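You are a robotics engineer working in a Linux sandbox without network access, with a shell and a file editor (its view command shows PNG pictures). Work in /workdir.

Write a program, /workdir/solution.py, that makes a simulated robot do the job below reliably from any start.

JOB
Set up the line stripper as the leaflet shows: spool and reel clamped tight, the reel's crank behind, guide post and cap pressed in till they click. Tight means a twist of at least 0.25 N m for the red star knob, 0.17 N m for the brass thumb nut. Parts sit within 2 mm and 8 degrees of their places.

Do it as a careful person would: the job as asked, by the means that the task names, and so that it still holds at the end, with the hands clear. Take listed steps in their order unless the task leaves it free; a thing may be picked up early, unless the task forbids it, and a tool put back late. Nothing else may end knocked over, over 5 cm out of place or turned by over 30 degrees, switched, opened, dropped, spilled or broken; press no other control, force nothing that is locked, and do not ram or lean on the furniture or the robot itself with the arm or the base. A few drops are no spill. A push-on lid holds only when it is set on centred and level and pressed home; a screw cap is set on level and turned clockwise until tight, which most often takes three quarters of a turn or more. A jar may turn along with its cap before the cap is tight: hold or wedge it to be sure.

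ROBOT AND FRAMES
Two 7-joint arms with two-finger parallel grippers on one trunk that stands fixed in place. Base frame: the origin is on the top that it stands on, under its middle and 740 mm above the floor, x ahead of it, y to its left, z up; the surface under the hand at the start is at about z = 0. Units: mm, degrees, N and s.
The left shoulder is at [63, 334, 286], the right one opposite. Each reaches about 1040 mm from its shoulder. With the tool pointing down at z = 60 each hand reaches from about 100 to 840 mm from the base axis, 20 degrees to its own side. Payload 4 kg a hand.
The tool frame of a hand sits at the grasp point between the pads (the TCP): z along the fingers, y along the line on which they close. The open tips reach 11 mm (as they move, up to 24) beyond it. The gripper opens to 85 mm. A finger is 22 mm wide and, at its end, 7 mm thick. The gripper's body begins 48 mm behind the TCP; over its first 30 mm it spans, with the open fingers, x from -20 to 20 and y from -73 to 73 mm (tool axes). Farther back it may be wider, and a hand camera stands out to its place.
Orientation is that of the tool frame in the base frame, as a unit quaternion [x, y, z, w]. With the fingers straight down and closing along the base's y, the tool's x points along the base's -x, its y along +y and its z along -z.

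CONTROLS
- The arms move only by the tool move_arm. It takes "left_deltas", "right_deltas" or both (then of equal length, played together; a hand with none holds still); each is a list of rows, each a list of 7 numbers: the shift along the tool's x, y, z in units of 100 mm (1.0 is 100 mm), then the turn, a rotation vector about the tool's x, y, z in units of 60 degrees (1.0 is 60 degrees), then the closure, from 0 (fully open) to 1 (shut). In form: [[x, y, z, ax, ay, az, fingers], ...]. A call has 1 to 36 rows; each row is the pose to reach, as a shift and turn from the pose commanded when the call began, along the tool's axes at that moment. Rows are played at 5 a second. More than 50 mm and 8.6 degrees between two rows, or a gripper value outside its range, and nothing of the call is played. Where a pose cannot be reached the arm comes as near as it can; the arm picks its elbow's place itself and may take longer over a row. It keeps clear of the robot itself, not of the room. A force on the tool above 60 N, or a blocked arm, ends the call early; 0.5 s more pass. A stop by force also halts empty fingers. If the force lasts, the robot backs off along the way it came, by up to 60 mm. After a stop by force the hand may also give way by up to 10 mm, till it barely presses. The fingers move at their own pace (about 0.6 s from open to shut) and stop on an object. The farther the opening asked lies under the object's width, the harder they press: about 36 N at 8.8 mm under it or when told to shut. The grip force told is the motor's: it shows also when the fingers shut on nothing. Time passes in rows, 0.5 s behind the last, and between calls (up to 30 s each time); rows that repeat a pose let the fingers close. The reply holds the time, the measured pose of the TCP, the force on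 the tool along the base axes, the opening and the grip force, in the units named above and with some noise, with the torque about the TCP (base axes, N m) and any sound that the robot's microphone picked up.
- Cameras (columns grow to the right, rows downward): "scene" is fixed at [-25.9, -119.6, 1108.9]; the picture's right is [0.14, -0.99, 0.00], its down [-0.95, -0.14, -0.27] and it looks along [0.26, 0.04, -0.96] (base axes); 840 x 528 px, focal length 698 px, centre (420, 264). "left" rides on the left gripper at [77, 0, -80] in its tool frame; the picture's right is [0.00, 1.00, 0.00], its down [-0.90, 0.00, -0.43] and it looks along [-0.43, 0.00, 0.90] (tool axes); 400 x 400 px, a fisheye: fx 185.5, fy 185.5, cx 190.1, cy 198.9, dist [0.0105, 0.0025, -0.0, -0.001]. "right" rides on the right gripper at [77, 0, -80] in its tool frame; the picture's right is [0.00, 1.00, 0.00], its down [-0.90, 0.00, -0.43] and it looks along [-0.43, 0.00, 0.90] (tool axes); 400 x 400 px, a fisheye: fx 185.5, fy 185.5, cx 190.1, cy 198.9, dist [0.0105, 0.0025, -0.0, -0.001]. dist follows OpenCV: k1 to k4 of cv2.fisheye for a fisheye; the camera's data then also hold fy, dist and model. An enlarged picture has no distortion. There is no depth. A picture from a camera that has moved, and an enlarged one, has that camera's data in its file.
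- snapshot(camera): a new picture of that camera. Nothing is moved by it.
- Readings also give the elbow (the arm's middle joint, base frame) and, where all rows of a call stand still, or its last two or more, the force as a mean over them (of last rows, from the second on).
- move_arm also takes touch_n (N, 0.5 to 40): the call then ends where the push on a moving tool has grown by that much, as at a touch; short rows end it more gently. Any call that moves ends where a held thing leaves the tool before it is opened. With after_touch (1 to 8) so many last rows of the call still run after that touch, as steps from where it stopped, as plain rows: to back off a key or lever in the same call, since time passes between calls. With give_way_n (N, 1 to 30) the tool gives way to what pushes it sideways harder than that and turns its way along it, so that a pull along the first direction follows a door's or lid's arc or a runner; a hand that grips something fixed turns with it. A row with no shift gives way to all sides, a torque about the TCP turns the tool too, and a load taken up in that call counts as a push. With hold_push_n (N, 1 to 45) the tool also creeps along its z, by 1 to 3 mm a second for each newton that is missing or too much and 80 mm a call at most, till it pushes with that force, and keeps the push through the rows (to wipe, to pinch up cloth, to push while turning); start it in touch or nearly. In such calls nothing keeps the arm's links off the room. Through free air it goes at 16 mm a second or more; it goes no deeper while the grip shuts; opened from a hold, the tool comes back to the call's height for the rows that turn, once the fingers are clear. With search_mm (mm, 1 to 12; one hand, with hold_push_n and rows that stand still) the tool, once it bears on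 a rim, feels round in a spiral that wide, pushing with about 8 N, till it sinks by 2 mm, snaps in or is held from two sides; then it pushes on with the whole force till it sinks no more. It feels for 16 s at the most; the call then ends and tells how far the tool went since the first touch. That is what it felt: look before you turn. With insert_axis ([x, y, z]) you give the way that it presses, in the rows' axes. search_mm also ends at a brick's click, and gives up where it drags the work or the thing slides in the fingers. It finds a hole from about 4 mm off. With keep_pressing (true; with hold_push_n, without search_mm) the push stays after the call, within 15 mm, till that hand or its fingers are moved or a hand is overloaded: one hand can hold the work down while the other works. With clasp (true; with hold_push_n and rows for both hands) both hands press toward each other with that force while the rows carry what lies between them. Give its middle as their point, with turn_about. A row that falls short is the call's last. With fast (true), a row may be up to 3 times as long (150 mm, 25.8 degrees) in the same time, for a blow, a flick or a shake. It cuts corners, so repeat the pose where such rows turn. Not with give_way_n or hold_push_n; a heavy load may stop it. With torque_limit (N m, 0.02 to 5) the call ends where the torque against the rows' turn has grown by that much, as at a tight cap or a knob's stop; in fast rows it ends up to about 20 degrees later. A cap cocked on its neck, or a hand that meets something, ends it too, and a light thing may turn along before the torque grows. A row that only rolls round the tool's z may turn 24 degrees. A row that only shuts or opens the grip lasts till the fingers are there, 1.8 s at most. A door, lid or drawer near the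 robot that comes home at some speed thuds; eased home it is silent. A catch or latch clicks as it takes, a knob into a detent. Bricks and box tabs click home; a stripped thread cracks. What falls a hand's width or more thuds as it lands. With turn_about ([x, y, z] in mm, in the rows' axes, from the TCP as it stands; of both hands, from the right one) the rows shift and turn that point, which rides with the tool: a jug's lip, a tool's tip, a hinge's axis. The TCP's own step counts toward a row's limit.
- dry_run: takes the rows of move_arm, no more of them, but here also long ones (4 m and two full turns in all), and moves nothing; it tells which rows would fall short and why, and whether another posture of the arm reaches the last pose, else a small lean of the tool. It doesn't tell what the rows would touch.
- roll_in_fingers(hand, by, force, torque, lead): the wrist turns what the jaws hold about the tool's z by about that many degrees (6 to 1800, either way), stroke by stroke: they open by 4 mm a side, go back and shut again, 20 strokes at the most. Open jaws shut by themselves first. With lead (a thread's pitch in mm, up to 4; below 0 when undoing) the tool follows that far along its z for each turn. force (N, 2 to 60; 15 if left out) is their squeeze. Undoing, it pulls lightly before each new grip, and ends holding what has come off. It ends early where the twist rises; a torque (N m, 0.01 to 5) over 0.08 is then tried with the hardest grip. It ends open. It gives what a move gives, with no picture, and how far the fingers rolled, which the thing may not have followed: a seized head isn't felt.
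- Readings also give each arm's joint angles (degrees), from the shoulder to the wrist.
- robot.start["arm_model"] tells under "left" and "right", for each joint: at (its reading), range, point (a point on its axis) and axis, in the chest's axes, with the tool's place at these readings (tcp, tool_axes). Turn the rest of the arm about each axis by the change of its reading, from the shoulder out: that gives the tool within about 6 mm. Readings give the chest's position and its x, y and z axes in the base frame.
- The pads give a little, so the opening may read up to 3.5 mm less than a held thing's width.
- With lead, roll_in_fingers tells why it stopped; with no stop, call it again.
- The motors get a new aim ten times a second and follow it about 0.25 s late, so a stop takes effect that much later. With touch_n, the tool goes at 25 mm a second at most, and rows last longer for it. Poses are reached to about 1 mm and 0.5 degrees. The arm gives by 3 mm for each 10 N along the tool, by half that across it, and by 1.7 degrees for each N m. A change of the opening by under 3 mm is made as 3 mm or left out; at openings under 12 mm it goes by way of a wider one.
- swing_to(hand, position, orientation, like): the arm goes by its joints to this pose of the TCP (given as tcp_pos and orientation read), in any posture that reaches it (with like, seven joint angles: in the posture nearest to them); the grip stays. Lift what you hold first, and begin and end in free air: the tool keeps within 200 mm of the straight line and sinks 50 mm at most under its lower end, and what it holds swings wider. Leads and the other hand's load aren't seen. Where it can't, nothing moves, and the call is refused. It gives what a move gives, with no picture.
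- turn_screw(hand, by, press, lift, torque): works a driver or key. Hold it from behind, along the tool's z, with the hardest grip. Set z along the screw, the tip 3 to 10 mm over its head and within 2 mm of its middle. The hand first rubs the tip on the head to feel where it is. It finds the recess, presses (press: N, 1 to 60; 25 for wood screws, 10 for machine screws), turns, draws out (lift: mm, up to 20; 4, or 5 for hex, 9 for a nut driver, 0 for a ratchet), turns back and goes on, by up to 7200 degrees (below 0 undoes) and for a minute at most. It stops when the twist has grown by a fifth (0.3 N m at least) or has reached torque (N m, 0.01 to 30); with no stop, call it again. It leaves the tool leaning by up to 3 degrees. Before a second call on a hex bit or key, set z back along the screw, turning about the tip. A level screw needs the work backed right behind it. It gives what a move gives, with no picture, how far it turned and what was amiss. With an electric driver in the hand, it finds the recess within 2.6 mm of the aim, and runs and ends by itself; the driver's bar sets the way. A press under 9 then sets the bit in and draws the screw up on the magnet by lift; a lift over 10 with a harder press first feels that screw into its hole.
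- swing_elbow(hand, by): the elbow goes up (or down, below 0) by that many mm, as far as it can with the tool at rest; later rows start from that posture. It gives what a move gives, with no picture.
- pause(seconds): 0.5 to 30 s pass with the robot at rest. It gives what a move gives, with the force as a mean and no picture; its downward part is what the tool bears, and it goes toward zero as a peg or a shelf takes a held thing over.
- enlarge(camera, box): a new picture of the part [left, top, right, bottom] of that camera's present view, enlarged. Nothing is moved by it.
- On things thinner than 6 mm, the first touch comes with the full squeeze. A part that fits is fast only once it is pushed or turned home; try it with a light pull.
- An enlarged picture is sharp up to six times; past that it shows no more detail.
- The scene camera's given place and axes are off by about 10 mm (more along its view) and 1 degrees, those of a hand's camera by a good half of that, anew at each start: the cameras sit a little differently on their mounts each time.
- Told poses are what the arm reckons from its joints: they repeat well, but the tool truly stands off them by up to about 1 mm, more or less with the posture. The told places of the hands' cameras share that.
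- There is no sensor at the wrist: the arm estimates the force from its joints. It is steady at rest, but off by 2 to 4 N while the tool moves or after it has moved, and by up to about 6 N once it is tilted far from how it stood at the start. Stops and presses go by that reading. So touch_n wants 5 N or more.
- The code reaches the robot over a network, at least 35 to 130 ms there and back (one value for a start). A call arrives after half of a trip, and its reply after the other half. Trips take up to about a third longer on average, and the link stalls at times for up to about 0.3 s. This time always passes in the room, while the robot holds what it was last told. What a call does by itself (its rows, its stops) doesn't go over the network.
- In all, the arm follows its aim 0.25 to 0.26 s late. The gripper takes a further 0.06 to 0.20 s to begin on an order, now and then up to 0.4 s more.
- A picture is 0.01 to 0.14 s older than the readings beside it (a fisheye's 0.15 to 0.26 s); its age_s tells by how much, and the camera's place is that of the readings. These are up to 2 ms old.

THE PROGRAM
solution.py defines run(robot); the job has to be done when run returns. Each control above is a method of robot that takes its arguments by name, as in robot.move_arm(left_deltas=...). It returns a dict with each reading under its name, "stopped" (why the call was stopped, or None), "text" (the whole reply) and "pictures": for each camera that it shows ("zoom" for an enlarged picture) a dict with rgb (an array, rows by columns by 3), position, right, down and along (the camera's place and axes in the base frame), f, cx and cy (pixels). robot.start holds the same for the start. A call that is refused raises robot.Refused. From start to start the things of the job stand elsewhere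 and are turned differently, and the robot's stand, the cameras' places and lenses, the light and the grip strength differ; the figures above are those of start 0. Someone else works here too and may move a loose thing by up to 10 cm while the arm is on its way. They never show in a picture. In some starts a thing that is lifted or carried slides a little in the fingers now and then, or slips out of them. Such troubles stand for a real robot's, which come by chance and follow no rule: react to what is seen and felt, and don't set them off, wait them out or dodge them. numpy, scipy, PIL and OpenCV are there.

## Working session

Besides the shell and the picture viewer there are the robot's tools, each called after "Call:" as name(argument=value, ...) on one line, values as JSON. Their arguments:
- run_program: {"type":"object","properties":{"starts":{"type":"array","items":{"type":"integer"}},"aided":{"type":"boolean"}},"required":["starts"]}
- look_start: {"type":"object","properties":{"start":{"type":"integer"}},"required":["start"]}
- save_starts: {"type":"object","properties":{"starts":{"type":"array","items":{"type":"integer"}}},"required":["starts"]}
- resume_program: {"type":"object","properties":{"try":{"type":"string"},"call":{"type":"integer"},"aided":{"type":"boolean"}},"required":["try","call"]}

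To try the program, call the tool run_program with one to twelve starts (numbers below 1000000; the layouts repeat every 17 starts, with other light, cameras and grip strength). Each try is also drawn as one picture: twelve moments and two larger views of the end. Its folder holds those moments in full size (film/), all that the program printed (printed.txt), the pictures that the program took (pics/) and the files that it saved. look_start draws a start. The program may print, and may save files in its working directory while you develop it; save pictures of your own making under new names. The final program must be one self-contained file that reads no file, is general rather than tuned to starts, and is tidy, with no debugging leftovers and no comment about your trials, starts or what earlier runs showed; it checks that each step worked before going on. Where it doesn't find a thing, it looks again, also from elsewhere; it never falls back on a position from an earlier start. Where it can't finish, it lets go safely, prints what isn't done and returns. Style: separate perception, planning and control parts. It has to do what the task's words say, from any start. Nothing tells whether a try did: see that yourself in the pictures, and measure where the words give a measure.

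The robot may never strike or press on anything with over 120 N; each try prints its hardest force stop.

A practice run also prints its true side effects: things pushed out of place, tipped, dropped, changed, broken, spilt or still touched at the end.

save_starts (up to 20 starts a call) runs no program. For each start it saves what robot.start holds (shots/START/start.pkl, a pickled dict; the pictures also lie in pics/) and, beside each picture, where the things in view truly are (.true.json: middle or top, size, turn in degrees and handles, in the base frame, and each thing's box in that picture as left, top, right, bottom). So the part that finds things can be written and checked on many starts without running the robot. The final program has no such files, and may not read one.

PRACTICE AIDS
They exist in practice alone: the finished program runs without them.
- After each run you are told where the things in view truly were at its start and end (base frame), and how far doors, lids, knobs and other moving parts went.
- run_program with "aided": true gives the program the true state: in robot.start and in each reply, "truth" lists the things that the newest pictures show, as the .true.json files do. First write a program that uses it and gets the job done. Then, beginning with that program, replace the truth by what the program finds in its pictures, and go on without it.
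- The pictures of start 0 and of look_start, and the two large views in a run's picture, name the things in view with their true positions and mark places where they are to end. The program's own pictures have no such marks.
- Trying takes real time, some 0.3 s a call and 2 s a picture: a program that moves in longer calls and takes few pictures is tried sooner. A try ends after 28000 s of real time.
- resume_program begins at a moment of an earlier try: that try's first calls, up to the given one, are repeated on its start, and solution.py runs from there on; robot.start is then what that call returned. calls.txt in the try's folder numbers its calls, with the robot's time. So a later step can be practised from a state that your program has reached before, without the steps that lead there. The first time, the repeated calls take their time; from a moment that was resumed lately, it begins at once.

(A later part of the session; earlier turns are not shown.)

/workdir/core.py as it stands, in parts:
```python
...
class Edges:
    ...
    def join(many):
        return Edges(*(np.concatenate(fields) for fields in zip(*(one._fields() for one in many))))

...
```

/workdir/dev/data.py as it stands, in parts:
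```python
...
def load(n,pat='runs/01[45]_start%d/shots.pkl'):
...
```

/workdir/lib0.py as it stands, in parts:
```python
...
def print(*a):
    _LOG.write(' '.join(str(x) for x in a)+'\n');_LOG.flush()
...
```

View /workdir/start0/pics/000_scene.png

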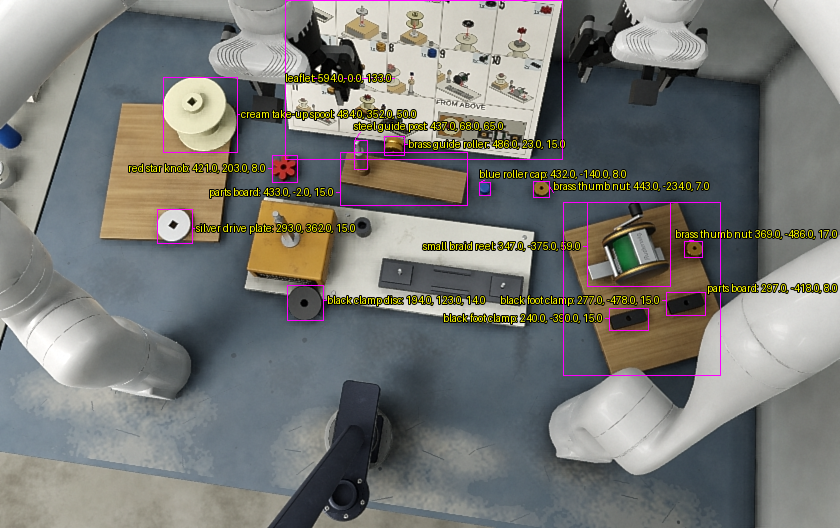

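```bash
cd /workdir; cat dev/x.py dev/ik.py; ls runs; ls shots/0 shots/0/pics
```

```text
def run(robot):
    robot=Spy(robot);arms={h:Arm(robot,h) for h in SIDES};robot.arms=arms
    def J(h,g):
        s=SIDES[h];sp=wrist_of(g)-SHOULDERS[h];e=elbow_of(h,g)-SHOULDERS[h];w=wrist_angles(h,g)
        return [-s*bearing(sp),bearing([e[2],e@unit(sp*(1,1,0))]),0,angle_between(e,sp-e),s*w[0],w[1],s*w[2]]
    def sw(a,g):
        t=robot.last['clock'];q0=np.array(robot.last[a.hand+'_joint angles']);t0=time.time()
        try: a._read(robot.swing_to(hand=a.hand,position=g[:3,3].tolist(),orientation=Rotation.from_matrix(g[:3,:3]).as_quat().tolist(),like=J(a.hand,g)))
        except robot.Refused as e: log('refused',e);return
        q=np.array(robot.last[a.hand+'_joint angles']);e=inverse(g)@a.tool
        log(a.hand,'%.1f %.1f'%(robot.last['clock']-t,time.time()-t0),q-q0,q-J(a.hand,g),e[:3,3],turn_of(e))
    for a in arms.values(): sw(a,parking(a.hand))
    a=arms['right']
    for g in calibration_poses('right'): sw(a,g)
    sw(a,shifted(a.tool,(10,0,0)))
    for g in (tool_down((400,-450,200),0),tool_down((400,-250,200),0),tool_down((260,-105,200),45)): sw(a,g)
    for d in (90,-180,180,-180,180,-230,280,-280):
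        n=int(np.ceil(abs(d)/23.5));t=robot.last['clock']
        a.play([a.tool@pose(yaw=d*k/n) for k in range(1,n+1)])
        log('roll',d,'%.1f'%(robot.last['clock']-t),robot.last['right_joint angles'],a.elbow,a.tool[:3,3])
    sw(a,tool_down((260,-105,200),45-150));sw(a,tool_down((260,-105,200),45+150));sw(a,tool_down((300,-520,200),-30));sw(a,tool_down((300,250,230),60))
from dev.data import *
import re
M=pickle.load(open('shots/0/start.pkl','rb'))['arm_model']
def fk(h,q):
    m=M[h];T=pose((0,0,285.7));P=[];A=[]
    for p,a,d in zip(np.array(m['point']),unit(np.array(m['axis'])),q-np.array(m['at'])):
        P.append(apply(T,p));A.append(T[:3,:3]@a);T=T@twist(p,a*d)@pose(-p)
    t=pose(m['tcp']);t[:3,:3]=Rotation.from_matrix(np.array(m['tool_axes']).T).as_matrix()
    return T@t,np.array(P),np.array(A)
def ik(h,q,g,W,k=0,it=4,q0=None):
    for i in range(it):
        T,P,A=fk(h,q);J=np.r_[np.cross(A,T[:3,3]-P).T*np.pi/180,A.T]
        e=np.r_[g[:3,3]-T[:3,3],turn_of(g@inverse(T))]
        Ji=W[:,None]*np.linalg.pinv(J*W)
        q=q+Ji@e
        if i==0: q=q+(np.eye(7)-Ji@J)@(k*(q0-q))
    return q
def joints(n,h):
    out=[]
    for l in open(glob.glob(f'runs/01[45]_start{n}/log.txt')[0]):
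        m=re.findall(r'\[([^\]]*)\]',l)
        if len(m)==7 and f' {h} ' in l: out.append(np.array(m[4].split(),float))
    return out
if __name__=='__main__':
    h='left';Q=joints(4,h);G=calibration_poses(h)+[parking(h)]
    for i in range(6):
        q=Q[i]
        for g in paced(crossing(h,G[i],G[i+1],False),45): q=ik(h,q,g,np.ones(7),0,q0=q)
        print(Q[i+1],(q-Q[i+1]).round(1),fk(h,Q[i+1])[0][:3,3]-G[i+1][:3,3])
    print(fk(h,np.zeros(7)),fk('right',np.zeros(7)))
002_start2
003_start2
004_start2
005_start2
006_start2
007_start2
008_start2
009_start2
010_start2
011_start2
012_start2
013_start2
014_start0
014_start3
014_start4
015_start1
015_start10
015_start11
015_start12
015_start13
015_start15
015_start2
015_start5
015_start6
015_start7
015_start8
015_start9
016_start4
shots/0:
pics
start.pkl

shots/0/pics:
000_left.json
000_left.png
000_left.true.json
000_right.json
000_right.png
000_right.true.json
000_scene.json
000_scene.png
000_scene.true.json
```

```bash
cd /workdir && cat > tmp/l.py <<'E'
from dev.data import *
for n in ALL:
    D=pickle.load(open(sorted(glob.glob('runs/01[45]_start%d/shots.pkl'%n))[-1],'rb'))
    T=D['truth']
    print(n,' '.join('%s(%d,%d,%d%s)'%(t['name'].split()[-1][:4],*t['centre'],' t%d'%t['tilt'] if t['tilt']>2 else '') for t in sorted(T,key=lambda t:t['name']) if t['name'] in KINDS or t['name']=='leaflet'))
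print(T[0])
E
./py tmp/l.py
```

```text
0 disc(194,123,14 t19) clam(240,-390,15) clam(277,-478,15) cap(432,-140,8) roll(486,23,15 t90) nut(443,-234,7) nut(369,-486,17) spoo(484,352,50) leaf(594,0,133) knob(421,203,8) plat(293,362,15) reel(347,-375,59) post(437,68,65)
1 disc(78,506,5) clam(350,-263,15) clam(413,-339,15) cap(408,4,18) roll(440,234,10) nut(184,96,7) nut(162,-291,7) spoo(455,438,50) leaf(594,100,133) knob(303,419,18) plat(170,388,5) reel(453,-232,59) post(415,145,65)
2 disc(292,468,15) clam(429,-317,15) clam(428,-413,15) cap(406,-160,8) roll(418,-214,10) nut(320,-245,7) nut(313,-93,19) spoo(412,307,48 t9) leaf(589,-22,133) knob(457,471,10 t14) plat(232,308,15) reel(568,-356,59) post(435,70,65)
3 disc(144,73,5) clam(369,-401,15) clam(362,-497,15) cap(445,-167,8 t180) roll(431,136,10) nut(337,-337,9 t25) nut(173,-457,7) spoo(460,256,50) leaf(585,-75,133) knob(277,462,8) plat(343,205,14 t18) reel(472,-436,59) post(412,37,65)
4 disc(118,126,15 t21) clam(382,-511,15) clam(369,-594,15) cap(439,-174,18) roll(180,-299,15 t90) nut(191,-683,7) nut(306,-699,7) spoo(295,153,50) leaf(591,-195,133) knob(571,92,8) plat(179,-99,11 t13) reel(527,-537,59) post(444,-34,65)
5 disc(357,539,15) clam(290,-277,15) clam(324,-366,15) cap(454,-26,8) roll(182,150,15 t90) nut(222,33,19) nut(310,-79,19) spoo(446,398,50) leaf(590,78,133) knob(113,459,8) plat(290,364,15) reel(398,-265,59) post(430,184,65)
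6 disc(312,627,15) clam(326,-230,15) clam(346,-312,15) cap(388,62,18) roll(256,146,22) nut(373,-17,7) nut(275,-93,7) spoo(374,477,50) leaf(538,148,133) knob(138,512,8) plat(65,119,5) reel(427,-220,59) post(385,232,65)
7 disc(513,313,15) clam(247,-456,15) clam(206,-543,15) cap(431,-250,18) roll(106,-162,10) nut(141,-558,17) nut(182,-495,17) spoo(442,207,50) leaf(598,-97,133) knob(62,103,8) plat(376,39,14 t19) reel(330,-526,59) post(455,-93,65)
8 disc(160,56,5) clam(265,-341,15) clam(241,-439,15) cap(424,-195,8) roll(507,355,20) nut(283,-477,17) nut(220,-240,11 t52) spoo(417,223,40) leaf(594,0,133) knob(361,483,13 t27) plat(342,-70,17) reel(362,-406,59) post(435,70,65)
9 disc(300,303,15 t22) clam(343,-447,15) clam(351,-524,15) cap(421,-247,18) roll(450,-334,10) nut(175,-433,7) nut(430,-580,17) spoo(505,296,50) leaf(586,-117,133) knob(424,105,8) plat(35,154,5) reel(497,-448,59) post(432,-107,65)
10 disc(263,534,15) clam(353,-241,15) clam(347,-345,15) cap(442,-70,8) roll(578,367,10) nut(187,-214,7) nut(407,-129,7) spoo(408,403,50) leaf(587,94,133) knob(106,506,8) plat(386,283,12 t14) reel(459,-263,59) post(417,172,65)
11 disc(111,491,5) clam(436,-225,15) clam(431,-320,15) cap(397,-34,8) roll(160,43,10) nut(323,117,19) nut(378,-216,17) spoo(440,476,50) leaf(575,105,133) knob(193,601,8) plat(423,284,5) reel(539,-258,59) post(421,191,65)
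12 disc(328,255,15) clam(200,-584,15) clam(246,-669,15) cap(427,-362,8) roll(335,-266,22) nut(188,-397,7) nut(382,-385,7) spoo(507,120,50) leaf(591,-300,133) knob(146,18,8) plat(289,-160,17) reel(306,-559,59) post(428,-152,65)
13 disc(18,141,5) clam(183,-485,15) clam(147,-574,15) cap(374,-310,8) roll(203,-76,22) nut(465,-408,7) nut(359,-357,7) spoo(417,152,50) leaf(542,-146,133) knob(260,252,18) plat(323,351,5) reel(270,-550,59) post(381,-79,65)
15 disc(99,84,5) clam(248,-468,15) clam(260,-563,15) cap(446,-154,18) roll(405,-55,16 t26) nut(192,-232,7) nut(302,-173,19) spoo(452,364,50) leaf(599,-101,133) knob(279,358,18) plat(189,-87,13 t16) reel(369,-478,59) post(443,-13,65)
{'name': 'teal case', 'centre': [195.0, 700.0, 15.0], 'size': [292.0, 186.0, 30.0], 'yaw': -90.0, 'tilt': 0, 'foot_top_z': [0.0, 30.0]}
```

```bash
cd /workdir && cat runs/016_start4/log.txt | cut -c1-260 | tail -8; cat tmp/t2.py
```

```text
roll 180 3.2 [101.1, 10.4, 61.5, 122.4, -11.7, 53.1, -77.9] [  53.1 -248.9  698.9] [ 259.6 -104.8  200. ]
roll -230 3.9 [-11.5, 42.5, -95.5, 119.0, 44.8, 72.5, 82.4] [ 331.9 -397.9  600.1] [ 260.7 -105.3  200.4]
roll 280 4.4 [116.0, 29.5, 94.9, 122.6, -33.0, 63.9, -99.8] [ -22.2 -133.1  649. ] [ 260.1 -104.9  199.8]
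roll -280 4.6 [-11.7, 42.5, -95.5, 119.1, 44.8, 72.2, 82.7] [ 331.2 -398.9  601.2] [ 260.6 -105.   200.3]
right 12.6 7.0 [  56.2  -35.1   91.4    1.5  -44.1  -20.2 -236.6] [-3.9  0.  -4.1 -0.2  0.7  0.2 -0.5] [-0.2 -0.1 -0.3] [ 0.1 -0.1 -0. ]
right 15.8 9.0 [  1.   -0.1   1.1   0.2  -0.2  -0.2 300. ] [-2.9 -0.1 -3.   0.   0.5 -0.  -0.5] [-0.1  0.2  0.3] [-0.1 -0.1  0.2]
right 7.6 4.6 [ -80.4    0.6    7.4   -0.8   -1.4    0.4 -136.2] [ 3.5 -0.1  4.4  0.  -0.9  0.2  1.5] [0.1 0.6 0. ] [ 0.1 -0.   0. ]
refused it found no way there; nothing moved
from dev.data import *
def job(n):
    V,c,T=loadc(n);out=[]
    for t in T:
        if t['name'] not in KINDS: continue
        s=KINDS[t['name']].shape
        I=[i for i,v in enumerate(V) if v.tag==t['name'] and length(v.pic['aim']-t['centre'])<5]
        if not I: continue
        f=max((fit(s,F,[V[i] for i in I],Solids(),3) for F in true_frames(t)),key=lambda f:f.score)
        out.append((n,t,I,f.frame,f.score))
    return out
if __name__=='__main__':
    R=sum(pmap(job,ALL),[]);pickle.dump(R,open('tmp/fits.pkl','wb'))
    for name,k in KINDS.items():
        E=np.array([[*(apply(F,k.shape.middle)-t['centre']),tilt_of(F)-t['tilt'],wrap(yaw_of(F)-t['yaw'],k.shape.period or 1e-9),sc] for n,t,I,F,sc in R if t['name']==name])
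        print(name,len(E),'med',np.median(E,0),'sd',E.std(0),'min',E[:,-1].min().round(2))
    ims=[]
    for m in (5,):
        V,c,T=loadc(m)
        for n,t,I,F,sc in R:
            if n==m: ims+=[draw(V[i],[(KINDS[t['name']].shape,F)],crop=300) for i in I]
    save(ims,6)
```

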